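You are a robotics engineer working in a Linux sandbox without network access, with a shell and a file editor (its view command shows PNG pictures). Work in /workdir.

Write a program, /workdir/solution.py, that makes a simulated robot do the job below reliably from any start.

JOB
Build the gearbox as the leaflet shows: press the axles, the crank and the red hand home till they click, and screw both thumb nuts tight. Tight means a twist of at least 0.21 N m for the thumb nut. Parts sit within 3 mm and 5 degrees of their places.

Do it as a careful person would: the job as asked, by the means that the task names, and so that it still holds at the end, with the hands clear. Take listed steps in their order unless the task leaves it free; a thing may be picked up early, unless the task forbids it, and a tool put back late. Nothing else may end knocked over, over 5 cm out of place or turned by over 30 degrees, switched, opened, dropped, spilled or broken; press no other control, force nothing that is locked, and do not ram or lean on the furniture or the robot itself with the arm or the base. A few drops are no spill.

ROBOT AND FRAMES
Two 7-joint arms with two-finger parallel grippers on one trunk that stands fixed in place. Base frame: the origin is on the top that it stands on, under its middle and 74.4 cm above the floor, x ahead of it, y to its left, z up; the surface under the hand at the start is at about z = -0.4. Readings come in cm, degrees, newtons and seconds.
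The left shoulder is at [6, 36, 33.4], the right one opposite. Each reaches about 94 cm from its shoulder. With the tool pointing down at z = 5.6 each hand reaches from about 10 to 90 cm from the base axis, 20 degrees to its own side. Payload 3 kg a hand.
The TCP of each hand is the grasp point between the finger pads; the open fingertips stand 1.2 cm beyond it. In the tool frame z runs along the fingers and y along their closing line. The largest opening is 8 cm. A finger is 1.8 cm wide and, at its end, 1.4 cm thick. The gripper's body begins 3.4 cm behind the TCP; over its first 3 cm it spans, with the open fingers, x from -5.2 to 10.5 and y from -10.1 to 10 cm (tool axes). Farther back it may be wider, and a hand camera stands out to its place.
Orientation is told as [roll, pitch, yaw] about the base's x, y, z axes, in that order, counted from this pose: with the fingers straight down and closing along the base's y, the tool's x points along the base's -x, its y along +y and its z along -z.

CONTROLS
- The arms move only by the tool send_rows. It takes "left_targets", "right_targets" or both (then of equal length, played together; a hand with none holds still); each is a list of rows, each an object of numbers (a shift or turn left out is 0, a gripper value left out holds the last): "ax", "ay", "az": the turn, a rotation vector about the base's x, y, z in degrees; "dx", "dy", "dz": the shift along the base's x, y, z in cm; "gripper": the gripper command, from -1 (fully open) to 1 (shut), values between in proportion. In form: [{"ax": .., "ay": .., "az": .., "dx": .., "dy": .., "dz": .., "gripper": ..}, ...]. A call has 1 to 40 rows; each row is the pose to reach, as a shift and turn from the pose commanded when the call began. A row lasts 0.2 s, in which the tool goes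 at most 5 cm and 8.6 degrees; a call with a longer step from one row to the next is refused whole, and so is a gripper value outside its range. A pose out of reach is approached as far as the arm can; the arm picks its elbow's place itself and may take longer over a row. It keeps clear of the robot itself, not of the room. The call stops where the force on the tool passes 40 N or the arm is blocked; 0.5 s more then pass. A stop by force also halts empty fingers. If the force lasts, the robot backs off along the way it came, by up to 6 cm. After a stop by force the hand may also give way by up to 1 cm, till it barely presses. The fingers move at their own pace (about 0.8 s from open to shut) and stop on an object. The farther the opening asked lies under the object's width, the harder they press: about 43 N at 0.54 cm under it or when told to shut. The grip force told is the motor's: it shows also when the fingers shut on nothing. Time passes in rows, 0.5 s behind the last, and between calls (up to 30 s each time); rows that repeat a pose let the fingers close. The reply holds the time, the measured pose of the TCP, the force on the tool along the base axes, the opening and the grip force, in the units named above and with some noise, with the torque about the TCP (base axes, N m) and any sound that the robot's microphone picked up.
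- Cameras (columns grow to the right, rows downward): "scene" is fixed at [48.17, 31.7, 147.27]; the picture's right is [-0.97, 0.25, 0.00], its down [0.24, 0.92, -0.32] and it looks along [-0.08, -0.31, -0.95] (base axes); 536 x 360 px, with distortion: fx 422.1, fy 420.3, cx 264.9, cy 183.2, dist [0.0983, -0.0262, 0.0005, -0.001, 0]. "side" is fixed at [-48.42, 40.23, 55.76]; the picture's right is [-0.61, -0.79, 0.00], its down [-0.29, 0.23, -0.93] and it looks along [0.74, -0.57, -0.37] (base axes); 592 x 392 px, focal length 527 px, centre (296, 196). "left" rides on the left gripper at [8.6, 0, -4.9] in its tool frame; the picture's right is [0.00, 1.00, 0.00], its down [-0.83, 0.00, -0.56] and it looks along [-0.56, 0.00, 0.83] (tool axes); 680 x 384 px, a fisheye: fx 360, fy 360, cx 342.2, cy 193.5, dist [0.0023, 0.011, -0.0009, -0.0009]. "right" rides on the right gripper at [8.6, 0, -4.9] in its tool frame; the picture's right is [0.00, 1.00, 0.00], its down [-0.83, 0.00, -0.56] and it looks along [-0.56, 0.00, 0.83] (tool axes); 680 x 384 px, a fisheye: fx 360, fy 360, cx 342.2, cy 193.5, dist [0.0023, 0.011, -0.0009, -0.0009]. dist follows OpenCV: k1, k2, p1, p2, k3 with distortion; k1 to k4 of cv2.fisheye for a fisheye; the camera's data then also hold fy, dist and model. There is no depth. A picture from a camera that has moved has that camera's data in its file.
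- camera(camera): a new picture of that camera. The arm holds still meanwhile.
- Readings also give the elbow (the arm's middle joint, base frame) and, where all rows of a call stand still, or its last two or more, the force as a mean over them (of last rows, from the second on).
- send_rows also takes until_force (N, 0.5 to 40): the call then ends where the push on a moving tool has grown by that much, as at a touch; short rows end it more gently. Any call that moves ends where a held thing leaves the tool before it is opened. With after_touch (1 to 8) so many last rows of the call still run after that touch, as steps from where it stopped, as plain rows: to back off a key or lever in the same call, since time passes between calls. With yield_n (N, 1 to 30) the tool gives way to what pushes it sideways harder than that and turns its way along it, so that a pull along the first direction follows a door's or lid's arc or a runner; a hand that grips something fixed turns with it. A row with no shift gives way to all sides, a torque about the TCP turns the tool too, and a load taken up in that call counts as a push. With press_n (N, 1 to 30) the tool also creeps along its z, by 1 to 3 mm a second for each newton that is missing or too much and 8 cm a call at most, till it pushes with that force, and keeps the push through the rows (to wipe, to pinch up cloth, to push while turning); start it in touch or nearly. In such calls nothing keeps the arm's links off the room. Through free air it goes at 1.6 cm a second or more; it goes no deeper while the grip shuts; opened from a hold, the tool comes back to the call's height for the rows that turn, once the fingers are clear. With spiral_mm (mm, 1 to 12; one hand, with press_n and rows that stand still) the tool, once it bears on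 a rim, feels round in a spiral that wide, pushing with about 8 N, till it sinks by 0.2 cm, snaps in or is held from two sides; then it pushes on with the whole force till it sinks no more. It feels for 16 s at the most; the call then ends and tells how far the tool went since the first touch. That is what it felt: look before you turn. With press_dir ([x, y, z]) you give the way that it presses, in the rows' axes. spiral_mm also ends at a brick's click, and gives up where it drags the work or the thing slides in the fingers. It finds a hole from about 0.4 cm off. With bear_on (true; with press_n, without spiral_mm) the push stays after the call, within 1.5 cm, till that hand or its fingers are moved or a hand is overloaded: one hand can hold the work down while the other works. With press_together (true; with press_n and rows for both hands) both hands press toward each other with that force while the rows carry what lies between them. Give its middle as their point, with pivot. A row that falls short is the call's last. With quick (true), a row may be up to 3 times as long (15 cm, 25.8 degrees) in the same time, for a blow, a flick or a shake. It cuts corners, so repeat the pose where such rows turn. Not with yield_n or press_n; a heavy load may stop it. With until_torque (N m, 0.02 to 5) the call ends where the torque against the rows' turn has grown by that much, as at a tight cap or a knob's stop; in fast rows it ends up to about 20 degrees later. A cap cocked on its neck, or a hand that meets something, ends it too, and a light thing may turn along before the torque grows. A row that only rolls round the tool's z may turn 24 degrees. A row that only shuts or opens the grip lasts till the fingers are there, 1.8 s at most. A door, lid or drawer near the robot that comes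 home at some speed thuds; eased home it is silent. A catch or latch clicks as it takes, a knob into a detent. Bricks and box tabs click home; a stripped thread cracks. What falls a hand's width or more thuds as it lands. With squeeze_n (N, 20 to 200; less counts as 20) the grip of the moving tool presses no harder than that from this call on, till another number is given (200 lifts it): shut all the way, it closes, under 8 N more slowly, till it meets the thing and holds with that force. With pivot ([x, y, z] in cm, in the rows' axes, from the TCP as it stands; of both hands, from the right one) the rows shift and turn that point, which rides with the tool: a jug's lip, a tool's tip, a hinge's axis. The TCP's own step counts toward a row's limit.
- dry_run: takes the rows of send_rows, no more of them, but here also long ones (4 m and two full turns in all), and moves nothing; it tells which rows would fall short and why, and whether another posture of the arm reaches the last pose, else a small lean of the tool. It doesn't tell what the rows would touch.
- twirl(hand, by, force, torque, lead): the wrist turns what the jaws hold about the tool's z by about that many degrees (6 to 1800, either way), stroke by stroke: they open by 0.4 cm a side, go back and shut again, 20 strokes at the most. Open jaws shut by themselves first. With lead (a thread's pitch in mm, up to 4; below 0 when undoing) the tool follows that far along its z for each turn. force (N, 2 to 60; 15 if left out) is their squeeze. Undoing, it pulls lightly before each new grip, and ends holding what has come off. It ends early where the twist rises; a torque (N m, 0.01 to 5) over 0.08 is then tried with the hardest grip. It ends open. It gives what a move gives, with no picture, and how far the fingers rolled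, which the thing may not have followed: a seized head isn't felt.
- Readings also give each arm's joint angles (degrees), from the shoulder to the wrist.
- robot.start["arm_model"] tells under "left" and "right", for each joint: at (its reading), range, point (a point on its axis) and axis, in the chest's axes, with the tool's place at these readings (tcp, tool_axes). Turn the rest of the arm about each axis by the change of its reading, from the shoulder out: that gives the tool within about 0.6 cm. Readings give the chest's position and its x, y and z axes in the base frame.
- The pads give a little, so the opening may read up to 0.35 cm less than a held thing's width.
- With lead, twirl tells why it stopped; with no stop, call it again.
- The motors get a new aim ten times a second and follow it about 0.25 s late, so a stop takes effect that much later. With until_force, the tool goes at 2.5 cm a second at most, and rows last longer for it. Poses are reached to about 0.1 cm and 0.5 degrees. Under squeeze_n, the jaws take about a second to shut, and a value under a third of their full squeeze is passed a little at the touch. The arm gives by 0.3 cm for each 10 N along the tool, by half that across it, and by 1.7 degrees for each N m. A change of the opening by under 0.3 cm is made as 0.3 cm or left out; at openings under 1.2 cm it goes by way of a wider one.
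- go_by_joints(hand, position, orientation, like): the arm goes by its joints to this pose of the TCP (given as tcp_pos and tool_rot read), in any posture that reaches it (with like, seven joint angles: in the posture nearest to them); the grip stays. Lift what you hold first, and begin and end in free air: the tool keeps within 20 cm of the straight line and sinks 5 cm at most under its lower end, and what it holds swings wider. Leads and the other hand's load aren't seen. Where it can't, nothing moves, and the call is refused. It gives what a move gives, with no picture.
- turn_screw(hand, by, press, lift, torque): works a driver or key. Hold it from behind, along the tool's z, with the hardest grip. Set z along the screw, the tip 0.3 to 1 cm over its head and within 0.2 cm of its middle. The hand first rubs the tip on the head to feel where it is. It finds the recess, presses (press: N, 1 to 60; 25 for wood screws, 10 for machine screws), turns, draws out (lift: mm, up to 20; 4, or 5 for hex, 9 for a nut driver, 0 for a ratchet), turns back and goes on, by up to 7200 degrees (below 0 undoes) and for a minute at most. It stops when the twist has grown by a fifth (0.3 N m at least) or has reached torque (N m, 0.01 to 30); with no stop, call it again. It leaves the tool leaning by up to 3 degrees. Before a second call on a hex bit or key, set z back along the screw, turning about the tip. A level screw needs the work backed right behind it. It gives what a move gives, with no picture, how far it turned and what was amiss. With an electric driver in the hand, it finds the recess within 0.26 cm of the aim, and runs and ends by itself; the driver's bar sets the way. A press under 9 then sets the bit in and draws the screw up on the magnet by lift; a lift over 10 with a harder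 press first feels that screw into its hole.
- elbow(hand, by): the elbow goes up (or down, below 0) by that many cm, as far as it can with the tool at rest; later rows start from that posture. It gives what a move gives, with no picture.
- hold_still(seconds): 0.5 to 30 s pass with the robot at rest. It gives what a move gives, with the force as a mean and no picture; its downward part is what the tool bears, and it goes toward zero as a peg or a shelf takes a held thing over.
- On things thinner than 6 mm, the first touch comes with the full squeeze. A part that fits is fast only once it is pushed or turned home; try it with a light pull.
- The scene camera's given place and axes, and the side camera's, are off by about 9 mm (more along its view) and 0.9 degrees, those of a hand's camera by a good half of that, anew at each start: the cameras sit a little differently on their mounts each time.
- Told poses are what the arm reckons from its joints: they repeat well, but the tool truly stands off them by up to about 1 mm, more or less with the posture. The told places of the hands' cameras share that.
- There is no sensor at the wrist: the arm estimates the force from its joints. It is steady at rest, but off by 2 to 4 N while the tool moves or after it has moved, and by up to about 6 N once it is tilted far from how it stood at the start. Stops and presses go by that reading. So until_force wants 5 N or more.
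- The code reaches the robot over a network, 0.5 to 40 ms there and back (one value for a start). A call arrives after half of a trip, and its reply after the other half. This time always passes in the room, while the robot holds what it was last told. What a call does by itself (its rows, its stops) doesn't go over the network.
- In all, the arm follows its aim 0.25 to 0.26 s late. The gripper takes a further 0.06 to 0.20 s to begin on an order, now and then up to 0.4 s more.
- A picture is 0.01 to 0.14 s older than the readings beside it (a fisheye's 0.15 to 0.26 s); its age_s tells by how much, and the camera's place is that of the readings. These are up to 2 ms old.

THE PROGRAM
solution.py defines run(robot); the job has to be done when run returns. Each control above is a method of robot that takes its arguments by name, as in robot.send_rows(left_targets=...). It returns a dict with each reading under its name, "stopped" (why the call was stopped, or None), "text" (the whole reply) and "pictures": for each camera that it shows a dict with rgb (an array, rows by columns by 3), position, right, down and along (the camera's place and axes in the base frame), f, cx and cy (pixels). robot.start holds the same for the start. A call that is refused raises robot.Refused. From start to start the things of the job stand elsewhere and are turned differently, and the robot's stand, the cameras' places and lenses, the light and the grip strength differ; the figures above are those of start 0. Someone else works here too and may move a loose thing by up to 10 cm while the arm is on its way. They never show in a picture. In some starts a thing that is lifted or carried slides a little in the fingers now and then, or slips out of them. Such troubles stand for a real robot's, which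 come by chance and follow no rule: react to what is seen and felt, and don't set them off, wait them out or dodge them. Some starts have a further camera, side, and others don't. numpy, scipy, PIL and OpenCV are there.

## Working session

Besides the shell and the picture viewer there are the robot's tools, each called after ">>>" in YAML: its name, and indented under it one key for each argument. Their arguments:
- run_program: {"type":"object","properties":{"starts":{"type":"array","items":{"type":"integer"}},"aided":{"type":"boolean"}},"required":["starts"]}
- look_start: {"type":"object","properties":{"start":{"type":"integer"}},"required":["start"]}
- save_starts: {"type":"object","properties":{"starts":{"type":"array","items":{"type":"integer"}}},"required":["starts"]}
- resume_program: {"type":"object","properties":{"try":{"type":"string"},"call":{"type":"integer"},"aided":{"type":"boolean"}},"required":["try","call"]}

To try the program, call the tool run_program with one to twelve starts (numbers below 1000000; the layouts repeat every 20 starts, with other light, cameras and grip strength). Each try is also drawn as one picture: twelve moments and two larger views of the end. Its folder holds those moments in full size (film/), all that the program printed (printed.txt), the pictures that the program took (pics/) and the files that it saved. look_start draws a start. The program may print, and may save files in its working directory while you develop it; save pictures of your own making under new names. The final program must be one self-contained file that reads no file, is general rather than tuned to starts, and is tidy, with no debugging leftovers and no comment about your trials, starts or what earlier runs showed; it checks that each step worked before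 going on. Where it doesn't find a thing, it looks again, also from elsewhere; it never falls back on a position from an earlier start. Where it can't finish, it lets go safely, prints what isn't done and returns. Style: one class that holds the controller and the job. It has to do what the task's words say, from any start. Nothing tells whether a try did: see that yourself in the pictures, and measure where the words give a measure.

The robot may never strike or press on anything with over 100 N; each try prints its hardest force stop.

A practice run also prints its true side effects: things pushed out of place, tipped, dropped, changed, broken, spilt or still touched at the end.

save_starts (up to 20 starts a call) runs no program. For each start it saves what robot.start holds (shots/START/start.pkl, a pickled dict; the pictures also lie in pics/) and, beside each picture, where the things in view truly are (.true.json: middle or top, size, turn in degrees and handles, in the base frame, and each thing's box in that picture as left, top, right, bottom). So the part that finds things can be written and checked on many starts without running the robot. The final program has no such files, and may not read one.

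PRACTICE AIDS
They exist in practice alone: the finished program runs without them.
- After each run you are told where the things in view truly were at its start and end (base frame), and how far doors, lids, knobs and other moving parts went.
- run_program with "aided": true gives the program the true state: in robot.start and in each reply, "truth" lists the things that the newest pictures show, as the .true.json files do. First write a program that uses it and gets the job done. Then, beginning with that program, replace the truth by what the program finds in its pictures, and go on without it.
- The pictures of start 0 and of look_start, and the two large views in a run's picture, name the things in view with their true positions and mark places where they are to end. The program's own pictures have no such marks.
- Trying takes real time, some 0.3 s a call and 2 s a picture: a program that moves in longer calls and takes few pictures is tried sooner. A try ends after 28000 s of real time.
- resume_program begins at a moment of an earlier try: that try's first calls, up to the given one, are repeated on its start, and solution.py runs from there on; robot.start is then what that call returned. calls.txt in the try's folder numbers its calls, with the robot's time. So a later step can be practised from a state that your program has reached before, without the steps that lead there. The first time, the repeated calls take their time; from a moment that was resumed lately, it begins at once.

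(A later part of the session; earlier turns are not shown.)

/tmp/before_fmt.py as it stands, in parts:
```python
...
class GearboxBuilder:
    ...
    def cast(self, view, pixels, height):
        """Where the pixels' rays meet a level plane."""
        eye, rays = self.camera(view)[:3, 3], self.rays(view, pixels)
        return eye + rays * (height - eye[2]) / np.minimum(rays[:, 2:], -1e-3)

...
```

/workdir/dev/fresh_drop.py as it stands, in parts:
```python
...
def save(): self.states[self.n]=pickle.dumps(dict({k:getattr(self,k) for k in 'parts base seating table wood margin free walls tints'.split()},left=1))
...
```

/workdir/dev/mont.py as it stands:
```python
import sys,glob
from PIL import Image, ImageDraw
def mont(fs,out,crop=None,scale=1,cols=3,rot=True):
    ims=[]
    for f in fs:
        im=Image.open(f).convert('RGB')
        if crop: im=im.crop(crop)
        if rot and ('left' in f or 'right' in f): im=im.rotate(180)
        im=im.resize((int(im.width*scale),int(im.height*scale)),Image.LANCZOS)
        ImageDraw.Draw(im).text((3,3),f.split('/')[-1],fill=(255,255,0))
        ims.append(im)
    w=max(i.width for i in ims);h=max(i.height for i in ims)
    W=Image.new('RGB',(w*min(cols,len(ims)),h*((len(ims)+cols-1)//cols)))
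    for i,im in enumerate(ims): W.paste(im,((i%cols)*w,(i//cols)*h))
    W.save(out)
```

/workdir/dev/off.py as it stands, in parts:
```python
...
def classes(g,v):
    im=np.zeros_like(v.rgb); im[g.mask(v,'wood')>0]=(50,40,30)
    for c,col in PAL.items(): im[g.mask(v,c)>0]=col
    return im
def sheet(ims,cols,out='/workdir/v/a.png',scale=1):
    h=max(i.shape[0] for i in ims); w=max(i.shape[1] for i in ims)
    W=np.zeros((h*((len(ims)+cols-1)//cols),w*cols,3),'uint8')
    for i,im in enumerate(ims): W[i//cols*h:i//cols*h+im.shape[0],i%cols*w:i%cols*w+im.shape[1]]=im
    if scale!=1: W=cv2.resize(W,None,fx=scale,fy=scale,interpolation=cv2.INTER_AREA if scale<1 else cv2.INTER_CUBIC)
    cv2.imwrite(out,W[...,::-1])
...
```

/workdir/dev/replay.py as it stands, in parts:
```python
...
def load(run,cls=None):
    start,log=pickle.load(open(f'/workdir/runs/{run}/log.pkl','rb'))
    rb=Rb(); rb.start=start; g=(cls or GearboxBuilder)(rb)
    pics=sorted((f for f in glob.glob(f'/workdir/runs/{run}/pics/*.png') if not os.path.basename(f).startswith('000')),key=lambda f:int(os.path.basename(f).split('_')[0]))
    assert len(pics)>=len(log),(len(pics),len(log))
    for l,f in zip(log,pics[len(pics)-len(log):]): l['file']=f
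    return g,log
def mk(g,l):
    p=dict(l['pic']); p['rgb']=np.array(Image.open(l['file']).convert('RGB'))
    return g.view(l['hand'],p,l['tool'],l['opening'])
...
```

View /workdir/v/a.png

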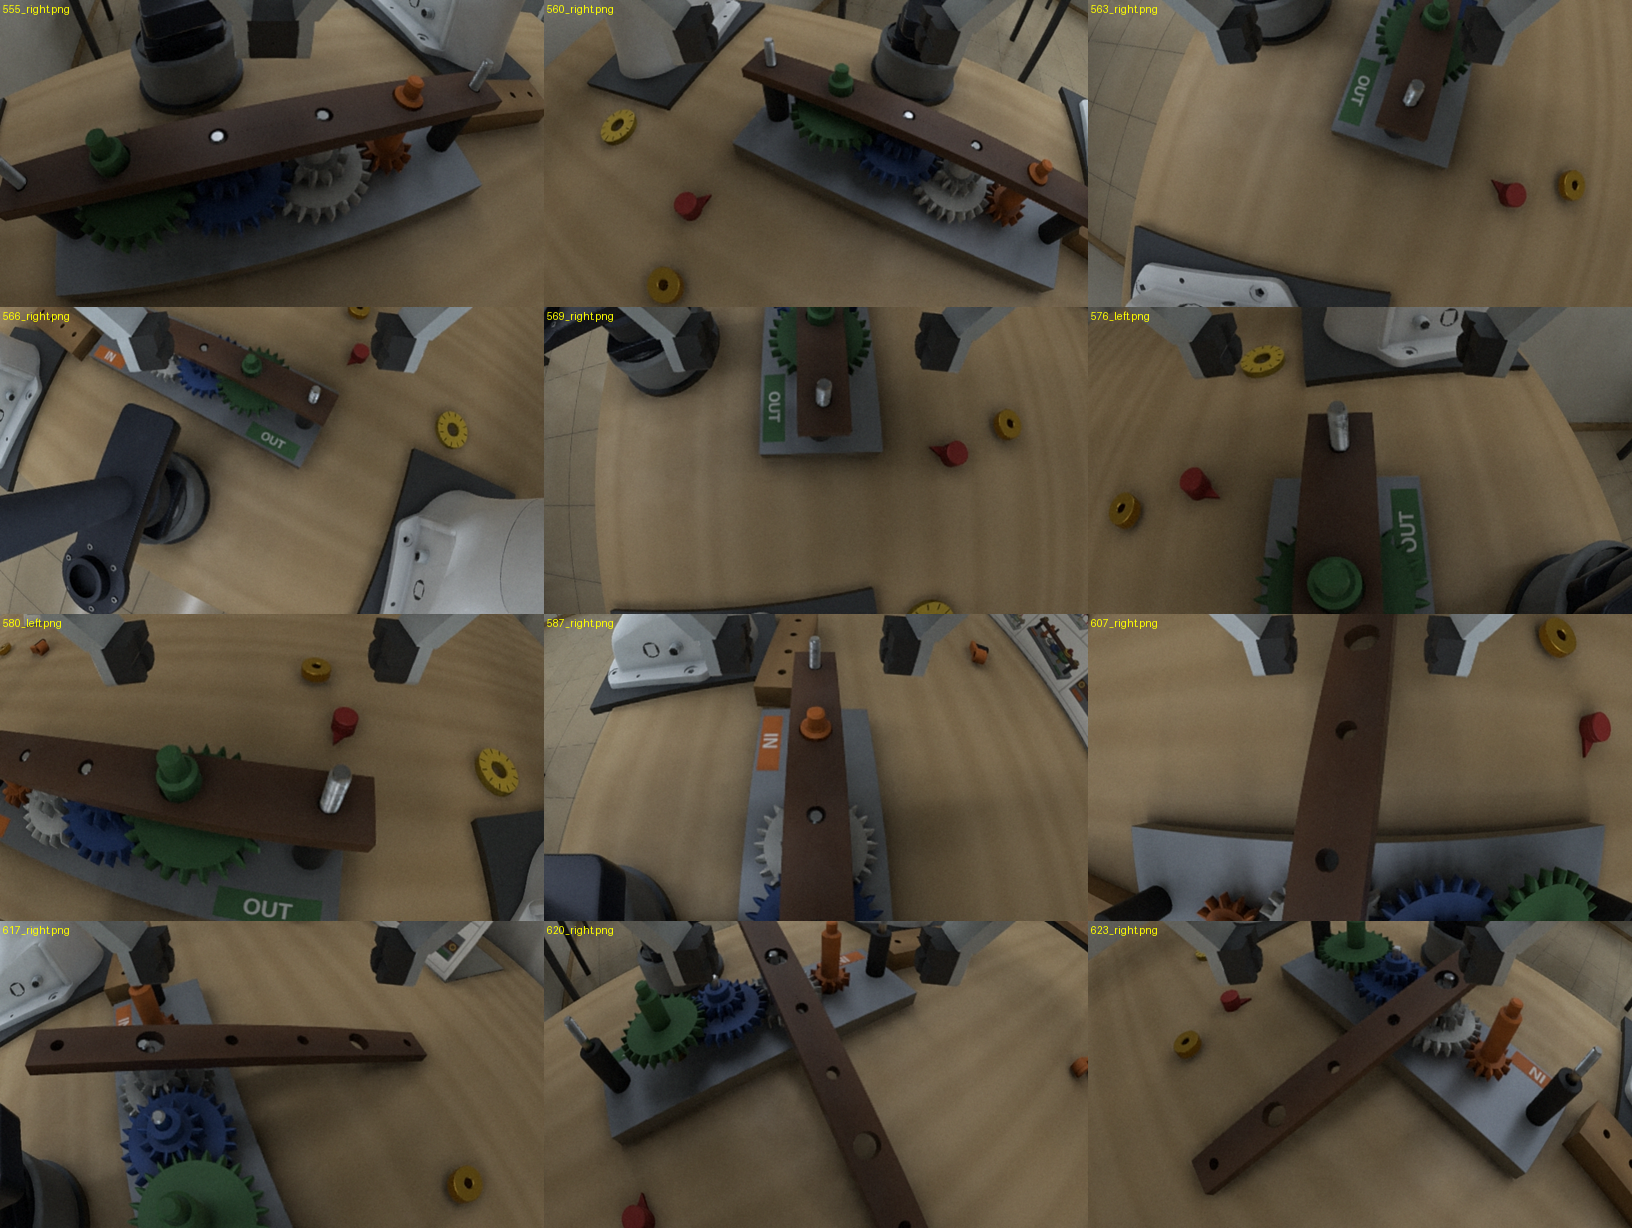

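```bash
cd /workdir && python3 -c "
import sys; sys.path.insert(0,'dev')
from mont import mont
d='runs/052_start117/pics/'
mont([d+f+'.png' for f in '602_left 610_left 689_left 713_right 721_right 828_right 2307_right 2431_right 2440_right'.split()],'v/a.png',scale=.8)
d='runs/052_start119/pics/'
mont([d+f+'.png' for f in '487_left 496_left 505_left 512_right 524_right 533_right 538_right 541_right 544_right 547_right 550_right 553_right'.split()],'v/b.png',scale=.8)"
```

```text
(no output)
```

View /workdir/v/a.png

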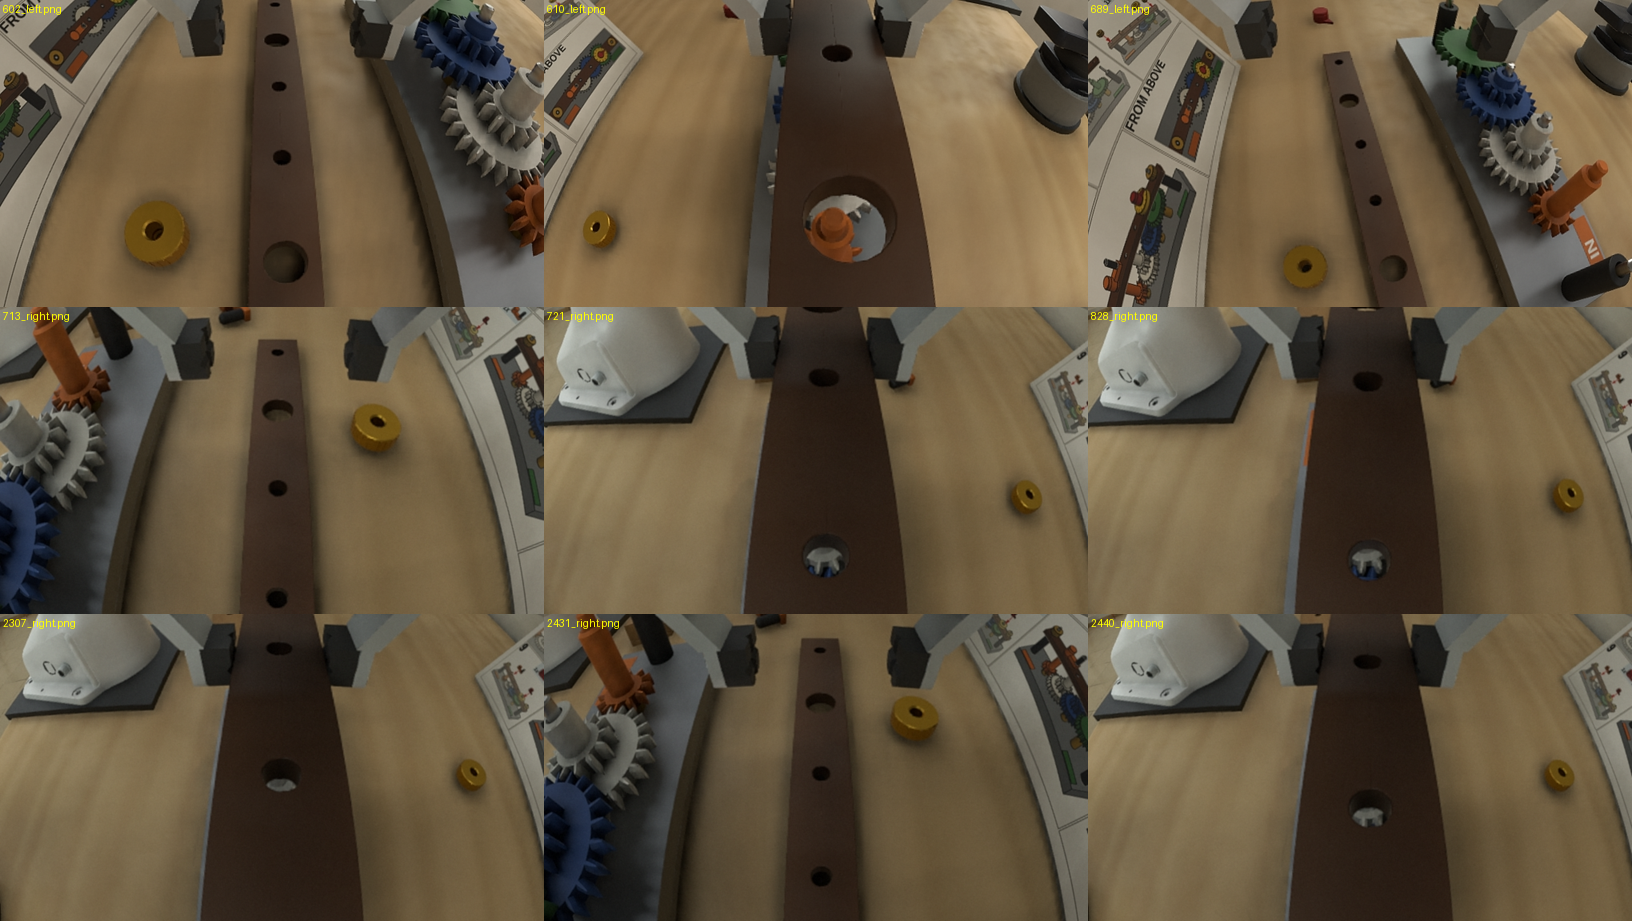

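View /workdir/v/b.png

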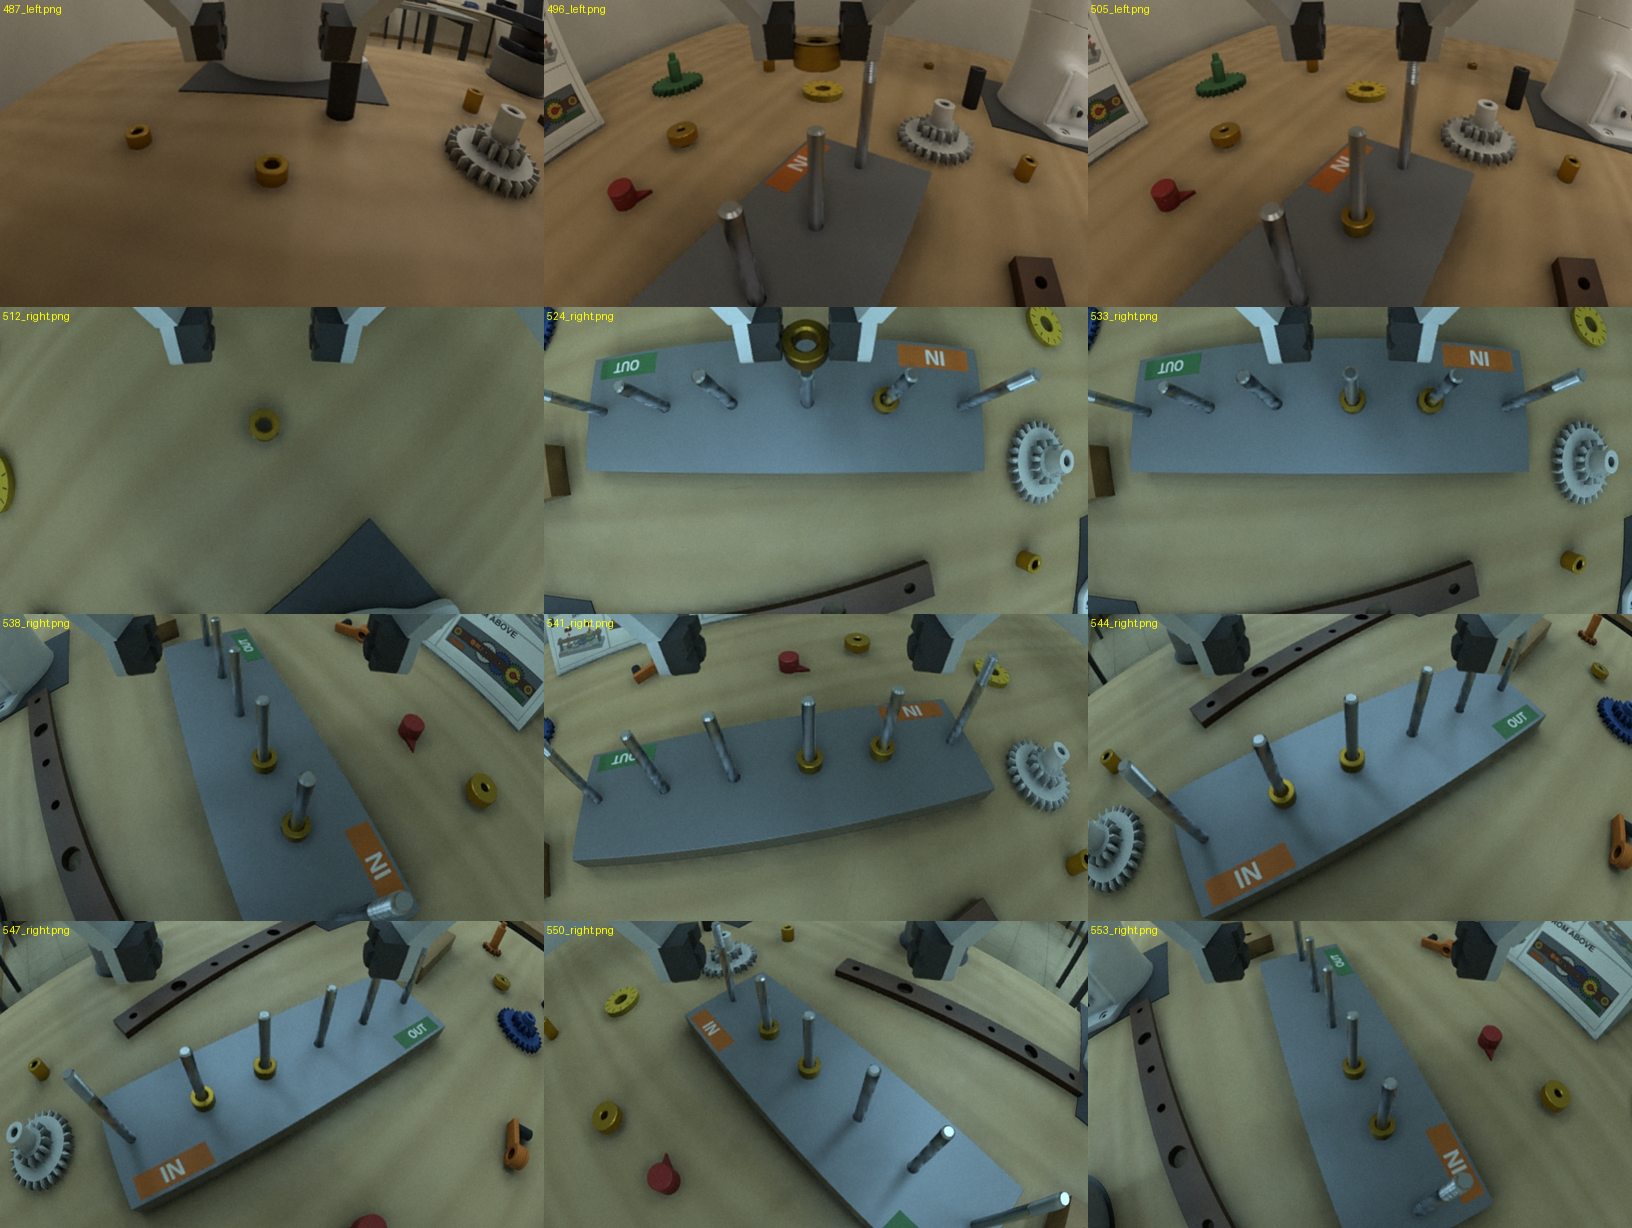

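```bash
cd /workdir && cat > dev/raw.py <<'E'
from replay import *
def rawload(run):
    g,_=load('050_start42'); L=[]
    fs=sorted((f for f in glob.glob(f'/workdir/runs/{run}/pics/*.png') if not os.path.basename(f).startswith('000')),key=lambda f:int(os.path.basename(f).split('_')[0]))
    M=np.eye(4); a=np.arctan2(.5623,.827); M[:3]=np.transpose([(0,1,0),(-np.cos(a),0,-np.sin(a)),(-np.sin(a),0,np.cos(a)),(8.6,0,-4.9)])
    for f in fs:
        p=json.load(open(f[:-3]+'json')); T=np.eye(4); T[:3]=np.transpose([p[k] for k in('right','down','along','position')])
        n,h=os.path.basename(f)[:-4].split('_')
        L.append(dict(n=int(n),hand=h,tool=T@np.linalg.inv(M),opening=8,pic=p,file=f))
    return g,L
E
cat > /tmp/t.py <<'E'
import sys; sys.path.insert(0,'/workdir/dev')
from raw import *
g,L=rawload('052_start119'); ims=[]
for l in L:
    if l['n']>560: break
    if l['hand']!='right': continue
    v=mk(g,l)
    if l['n']<80 or l['n']>500: print(l['n'],g.tints['right'][-1])
    if l['n'] in (512,533,538,541,544,550):
        ims+=[v.rgb[::-1,::-1][60:300,200:560],classes(g,v)[::-1,::-1][60:300,200:560]]
        if l['n']==541:
            T=v.tint[::-1,::-1][172:200:2,316:352:3]; np.set_printoptions(precision=2); print(T[...,0]);print(T[...,1]);print(T[...,2])
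sheet(ims,4)
E
python3 /tmp/t.py
```

```text
4 [0.21 0.39 4.4 ]
11 [0.21 0.39 4.4 ]
46 [0.21 0.39 4.4 ]
50 [0.21 0.39 4.4 ]
53 [0.21 0.39 4.4 ]
57 [0.21 0.39 4.4 ]
60 [0.21 0.39 4.4 ]
64 [0.21 0.39 4.4 ]
68 [0.21 0.39 4.4 ]
71 [0.21 0.39 4.4 ]
75 [0.21 0.39 4.4 ]
512 [0.21 0.39 4.4 ]
524 [0.21 0.39 4.4 ]
533 [0.21 0.39 4.4 ]
538 [0.21 0.39 4.4 ]
541 [0.21 0.39 4.4 ]
[[-0.42 -0.25 -0.24 -0.4  -0.44 -0.44 -0.47 -0.41 -0.21 -0.2  -0.33 -0.47]
 [-0.36 -0.2  -0.22 -0.4  -0.43 -0.44 -0.48 -0.41 -0.19 -0.19 -0.25 -0.43]
 [-0.32 -0.2  -0.2  -0.38 -0.41 -0.43 -0.48 -0.4  -0.21 -0.18 -0.21 -0.4 ]
 [-0.28 -0.2  -0.2  -0.37 -0.4  -0.43 -0.46 -0.38 -0.2  -0.18 -0.2  -0.39]
 [-0.28 -0.2  -0.21 -0.35 -0.38 -0.43 -0.43 -0.35 -0.19 -0.17 -0.19 -0.37]
 [-0.32 -0.2  -0.19 -0.32 -0.38 -0.4  -0.44 -0.33 -0.18 -0.18 -0.21 -0.39]
 [-0.37 -0.21 -0.19 -0.23 -0.33 -0.36 -0.35 -0.26 -0.2  -0.2  -0.24 -0.42]
 [-0.41 -0.23 -0.19 -0.19 -0.24 -0.27 -0.25 -0.21 -0.18 -0.19 -0.28 -0.46]
 [-0.43 -0.26 -0.2  -0.18 -0.19 -0.19 -0.2  -0.23 -0.2  -0.21 -0.33 -0.49]
 [-0.42 -0.3  -0.22 -0.21 -0.2  -0.21 -0.21 -0.21 -0.23 -0.21 -0.37 -0.47]
 [-0.44 -0.33 -0.25 -0.23 -0.21 -0.23 -0.23 -0.22 -0.23 -0.28 -0.36 -0.46]
 [-0.45 -0.36 -0.26 -0.26 -0.24 -0.25 -0.26 -0.27 -0.27 -0.32 -0.42 -0.49]
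 [-0.48 -0.4  -0.34 -0.29 -0.26 -0.27 -0.26 -0.27 -0.29 -0.39 -0.47 -0.5 ]
 [-0.49 -0.44 -0.41 -0.32 -0.3  -0.26 -0.25 -0.29 -0.35 -0.44 -0.48 -0.47]]
[[-0.37  0.23  0.4  -0.38 -0.45 -0.45 -0.49 -0.28  0.39  0.56 -0.05 -0.42]
 [-0.23  0.52  0.44 -0.35 -0.43 -0.44 -0.47 -0.29  0.44  0.71  0.2  -0.39]
 [-0.05  0.64  0.51 -0.33 -0.42 -0.45 -0.46 -0.29  0.52  0.72  0.42 -0.32]
 [ 0.06  0.7   0.59 -0.3  -0.4  -0.42 -0.46 -0.29  0.63  0.77  0.51 -0.25]
 [ 0.05  0.68  0.49 -0.25 -0.38 -0.4  -0.47 -0.22  0.93  0.74  0.45 -0.25]
 [-0.04  0.67  0.55 -0.04 -0.32 -0.38 -0.42 -0.03  0.66  0.71  0.36 -0.33]
 [-0.18  0.53  0.63  0.31 -0.08 -0.2  -0.15  0.26  0.63  0.74  0.27 -0.39]
 [-0.3   0.35  0.64  0.65  0.46  0.31  0.36  0.58  0.74  0.6   0.13 -0.43]
 [-0.37  0.23  0.51  0.65  0.86  0.82  0.79  0.74  0.59  0.48  0.01 -0.43]
 [-0.4   0.08  0.45  0.43  0.48  0.51  0.51  0.51  0.51  0.52 -0.09 -0.44]
 [-0.42 -0.04  0.39  0.56  0.41  0.43  0.45  0.59  0.52  0.35 -0.24 -0.45]
 [-0.45 -0.19  0.31  0.49  0.6   0.69  0.78  0.6   0.52  0.24 -0.37 -0.46]
 [-0.48 -0.36  0.05  0.37  0.41  0.53  0.5   0.47  0.29 -0.17 -0.43 -0.46]
 [-0.48 -0.45 -0.31  0.01  0.35  0.36  0.4   0.23 -0.13 -0.38 -0.46 -0.47]]
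[[-0.26 -0.34 -0.42 -0.09  0.14 -0.   -0.24 -0.49 -0.49 -0.46 -0.35 -0.21]
 [-0.26 -0.41 -0.46 -0.12  0.1  -0.02 -0.28 -0.54 -0.65 -0.51 -0.4  -0.23]
 [-0.27 -0.46 -0.58 -0.18  0.04 -0.11 -0.35 -0.6  -0.88 -0.51 -0.43 -0.27]
 [-0.26 -0.48 -0.68 -0.25  0.01 -0.18 -0.41 -0.7  -1.12 -0.57 -0.43 -0.28]
 [-0.24 -0.45 -0.54 -0.36 -0.01 -0.18 -0.43 -0.87 -1.25 -0.53 -0.4  -0.27]
 [-0.27 -0.44 -0.48 -0.51 -0.09 -0.23 -0.51 -0.87 -0.73 -0.46 -0.35 -0.29]
 [-0.33 -0.4  -0.44 -0.47 -0.34 -0.38 -0.68 -0.63 -0.49 -0.44 -0.35 -0.31]
 [-0.35 -0.44 -0.41 -0.51 -0.53 -0.52 -0.57 -0.57 -0.5  -0.37 -0.47 -0.29]
 [-0.32 -0.67 -0.34 -0.37 -0.56 -0.62 -0.59 -0.52 -0.38 -0.46 -0.7  -0.3 ]
 [-0.31 -0.73 -0.53 -0.13 -0.02 -0.09 -0.12 -0.28 -0.52 -0.93 -0.76 -0.26]
 [-0.24 -0.67 -0.82 -0.6  -0.1  -0.09 -0.16 -0.58 -0.93 -1.04 -0.61 -0.2 ]
 [-0.22 -0.54 -0.81 -0.85 -0.75 -0.82 -0.89 -0.9  -1.   -1.05 -0.4  -0.18]
 [-0.2  -0.33 -0.69 -0.78 -0.72 -0.79 -0.8  -0.84 -0.91 -0.75 -0.27 -0.16]
 [-0.19 -0.2  -0.39 -0.62 -0.75 -0.74 -0.79 -0.83 -0.64 -0.31 -0.2  -0.13]]
544 [0.21 0.39 4.4 ]
547 [0.21 0.39 4.4 ]
550 [0.21 0.39 4.4 ]
553 [0.21 0.39 4.4 ]
557 [0.21 0.39 4.4 ]
560 [0.21 0.39 4.4 ]
```

View /workdir/v/a.png

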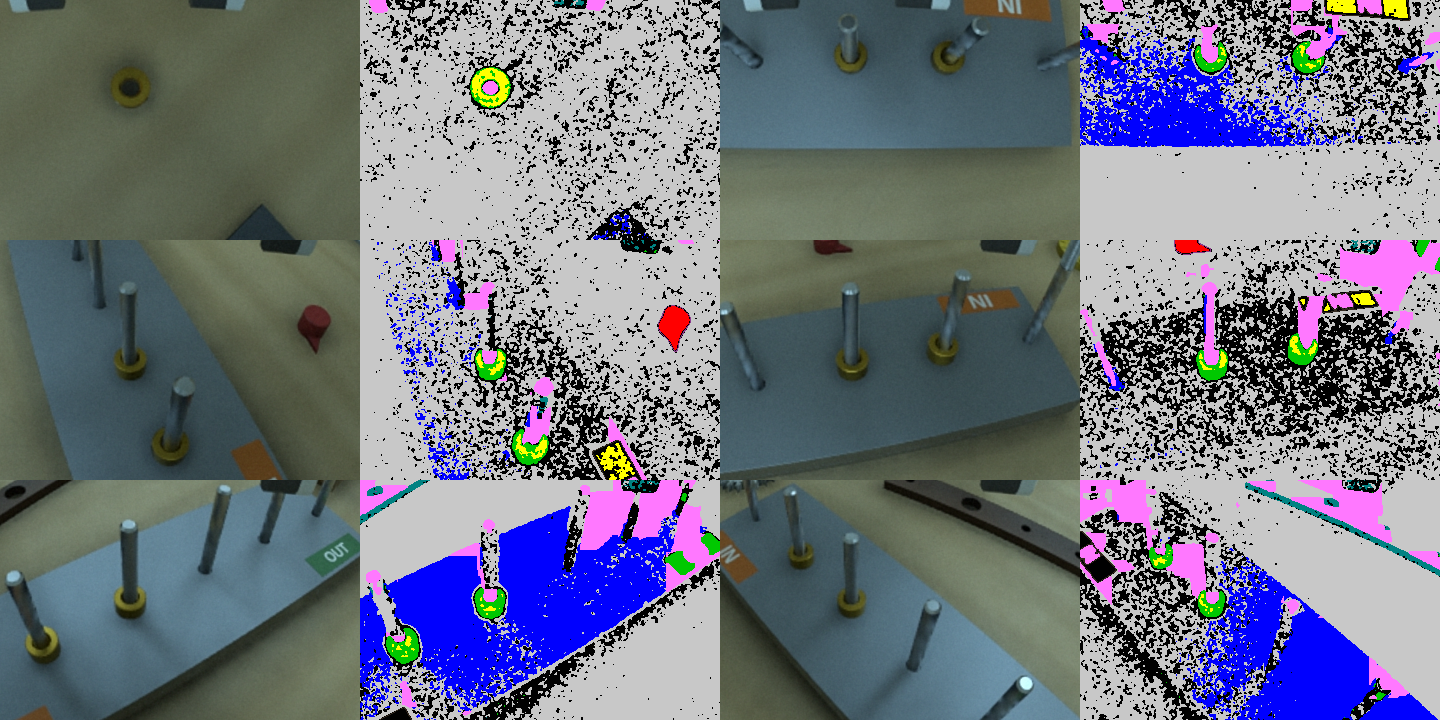

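```bash
cd /workdir && cat > /tmp/t.py <<'E'
import sys; sys.path.insert(0,'/workdir/dev')
from raw import *
seen={}; out=[]
for d in sorted(glob.glob('runs/0[2-5]*')):
    s=int(d.split('start')[1])
    if glob.glob(d+'/pics/002_left.png') and glob.glob(d+'/pics/004_right.png') and len(glob.glob(d+'/pics/*.png'))>25: seen[s]=os.path.basename(d)
for s,run in sorted(seen.items()):
    g,L=rawload(run)
    for h in g.HANDS:
        S=[]
        for l in [l for l in L[:22] if l['hand']==h][:8]:
            v=mk(g,l); tint=v.tint+g.tints[h][-1]
            px=np.argwhere(v.hidden[::4,::4]==0)*4; sm=tint[tuple(px.T)]
            dist=np.linalg.norm(g.cast(v,px[:,::-1],-.5)-(30,0,0),axis=1)
            S.append((sm,dist))
        out.append((s,h,S,np.array(g.tints[h])))
pickle.dump(out,open('/tmp/tints.pkl','wb'))
for s,h,S,T in out:
    sm,d=S[0]; near=sm[d<np.quantile(d,.2)]
    al=np.vstack([sm[d<25] for sm,d in S[2:]]); w=np.median(al,0)
    for r in (.2,.1,.06): w=np.median(al[np.linalg.norm(al[:,:2]-w[:2],axis=1)<r],0)
    share=(np.linalg.norm(near[:,:2]-w[:2],axis=1)<.08).mean()
    e=np.linalg.norm(T[-1][:2]-w[:2]); p=np.linalg.norm(w[:2]-(.21,.39))
    if share<.6 or e>.03 or p>.15: print(s,h,w.round(2),'prior dist %.2f share %.2f err %.2f'%(p,share,e))
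print(len(out))
E
OMP_NUM_THREADS=1 python3 /tmp/t.py
```

```text
2 right [0.12 0.3  4.51] prior dist 0.12 share 0.59 err 0.03
3 left [0.17 0.32 4.54] prior dist 0.08 share 0.43 err 0.03
13 right [0.19 0.35 4.78] prior dist 0.05 share 0.54 err 0.02
23 left [0.16 0.31 4.62] prior dist 0.09 share 0.31 err 0.01
25 left [0.21 0.36 4.4 ] prior dist 0.03 share 0.59 err 0.01
31 left [0.2  0.34 4.41] prior dist 0.05 share 0.46 err 0.01
31 right [0.17 0.3  4.44] prior dist 0.10 share 0.48 err 0.03
33 right [0.15 0.34 4.37] prior dist 0.08 share 0.36 err 0.01
35 left [0.13 0.3  4.84] prior dist 0.12 share 0.40 err 0.01
35 right [0.18 0.33 4.86] prior dist 0.07 share 0.76 err 0.04
37 left [0.13 0.25 4.71] prior dist 0.16 share 0.31 err 0.00
43 left [0.15 0.29 4.58] prior dist 0.11 share 0.34 err 0.01
51 left [0.18 0.36 4.5 ] prior dist 0.05 share 0.52 err 0.01
51 right [0.17 0.35 4.4 ] prior dist 0.06 share 0.47 err 0.03
55 left [0.12 0.29 4.61] prior dist 0.13 share 0.21 err 0.01
56 left [0.18 0.35 4.54] prior dist 0.05 share 0.41 err 0.00
57 left [0.22 0.36 4.57] prior dist 0.03 share 0.24 err 0.00
111 left [0.23 0.35 4.56] prior dist 0.04 share 0.51 err 0.01
111 right [0.21 0.34 4.59] prior dist 0.05 share 0.46 err 0.01
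114 left [0.16 0.31 4.49] prior dist 0.10 share 0.50 err 0.01
116 right [0.12 0.27 4.5 ] prior dist 0.15 share 0.47 err 0.02
117 left [0.2  0.36 4.68] prior dist 0.03 share 0.28 err 0.00
118 right [0.17 0.34 4.61] prior dist 0.06 share 0.52 err 0.00
119 left [0.21 0.39 4.53] prior dist 0.01 share 0.43 err 0.01
119 right [-0.07  0.22  4.63] prior dist 0.33 share 0.77 err 0.33
120 right [0.16 0.27 4.77] prior dist 0.13 share 0.54 err 0.01
130
```

```bash
cd /workdir && cat > /tmp/t2.py <<'E'
import sys; sys.path.insert(0,'/workdir/dev')
from raw import *
out=pickle.load(open('/tmp/tints.pkl','rb')); seen={}
for d in sorted(glob.glob('runs/0[2-5]*')):
    s=int(d.split('start')[1])
    if glob.glob(d+'/pics/002_left.png') and glob.glob(d+'/pics/004_right.png') and len(glob.glob(d+'/pics/*.png'))>25: seen[s]=os.path.basename(d)
R=[]
for s,h,S,T in out:
    g,L=rawload(seen[s]); l=[l for l in L if l['hand']==h][0]; v=mk(g,l); tint=v.tint+g.tints[h][-1]
    al=np.vstack([sm[d<25] for sm,d in S[2:]]); w=np.median(al,0)
    for r in (.2,.1,.06): w=np.median(al[np.linalg.norm(al[:,:2]-w[:2],axis=1)<r],0)
    f=tint[v.hidden>v.border]
    sm,d=S[0]; near=sm[d<np.quantile(d,.2)]
    R.append([s,h=='right',*w[:2],*np.median(f,0)[:2],*np.quantile(f,.25,axis=0)[:2],*np.quantile(near,.85,axis=0)[:2],*np.median(sm,0)[:2]])
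R=np.array(R); np.save('/tmp/R.npy',R)
print('wood',R[:,2:4].mean(0),R[:,2:4].std(0)); print(np.sort(R[:,2]).round(2)[[0,1,2,3,-4,-3,-2,-1]],np.sort(R[:,3]).round(2)[[0,1,2,3,-4,-3,-2,-1]])
for n,k in (('finger med',4),('finger q25',6),('near q85',8),('all med',10)):
    D=R[:,2:4]-R[:,k:k+2]; e=np.linalg.norm(D-np.median(D,0),axis=1); print(n,np.median(D,0),D.std(0),np.sort(e)[-6:].round(2),R[e.argsort()[-3:],0])
E
OMP_NUM_THREADS=1 python3 /tmp/t2.py
```

```text
wood [0.181 0.337] [0.039 0.038]
[-0.07  0.11  0.11  0.12  0.25  0.25  0.26  0.29] [0.22 0.25 0.26 0.27 0.41 0.42 0.42 0.43]
finger med [0.143 0.238] [0.009 0.014] [0.04 0.04 0.04 0.04 0.04 0.07] [  2. 100.  22.]
finger q25 [0.167 0.27 ] [0.014 0.02 ] [0.05 0.06 0.06 0.07 0.08 0.11] [100.   2.  22.]
near q85 [-0.019 -0.032] [0.013 0.011] [0.04 0.04 0.04 0.06 0.06 0.08] [115. 100. 106.]
all med [0.006 0.007] [0.056 0.097] [0.26 0.26 0.26 0.26 0.27 0.27] [37. 31. 57.]
```

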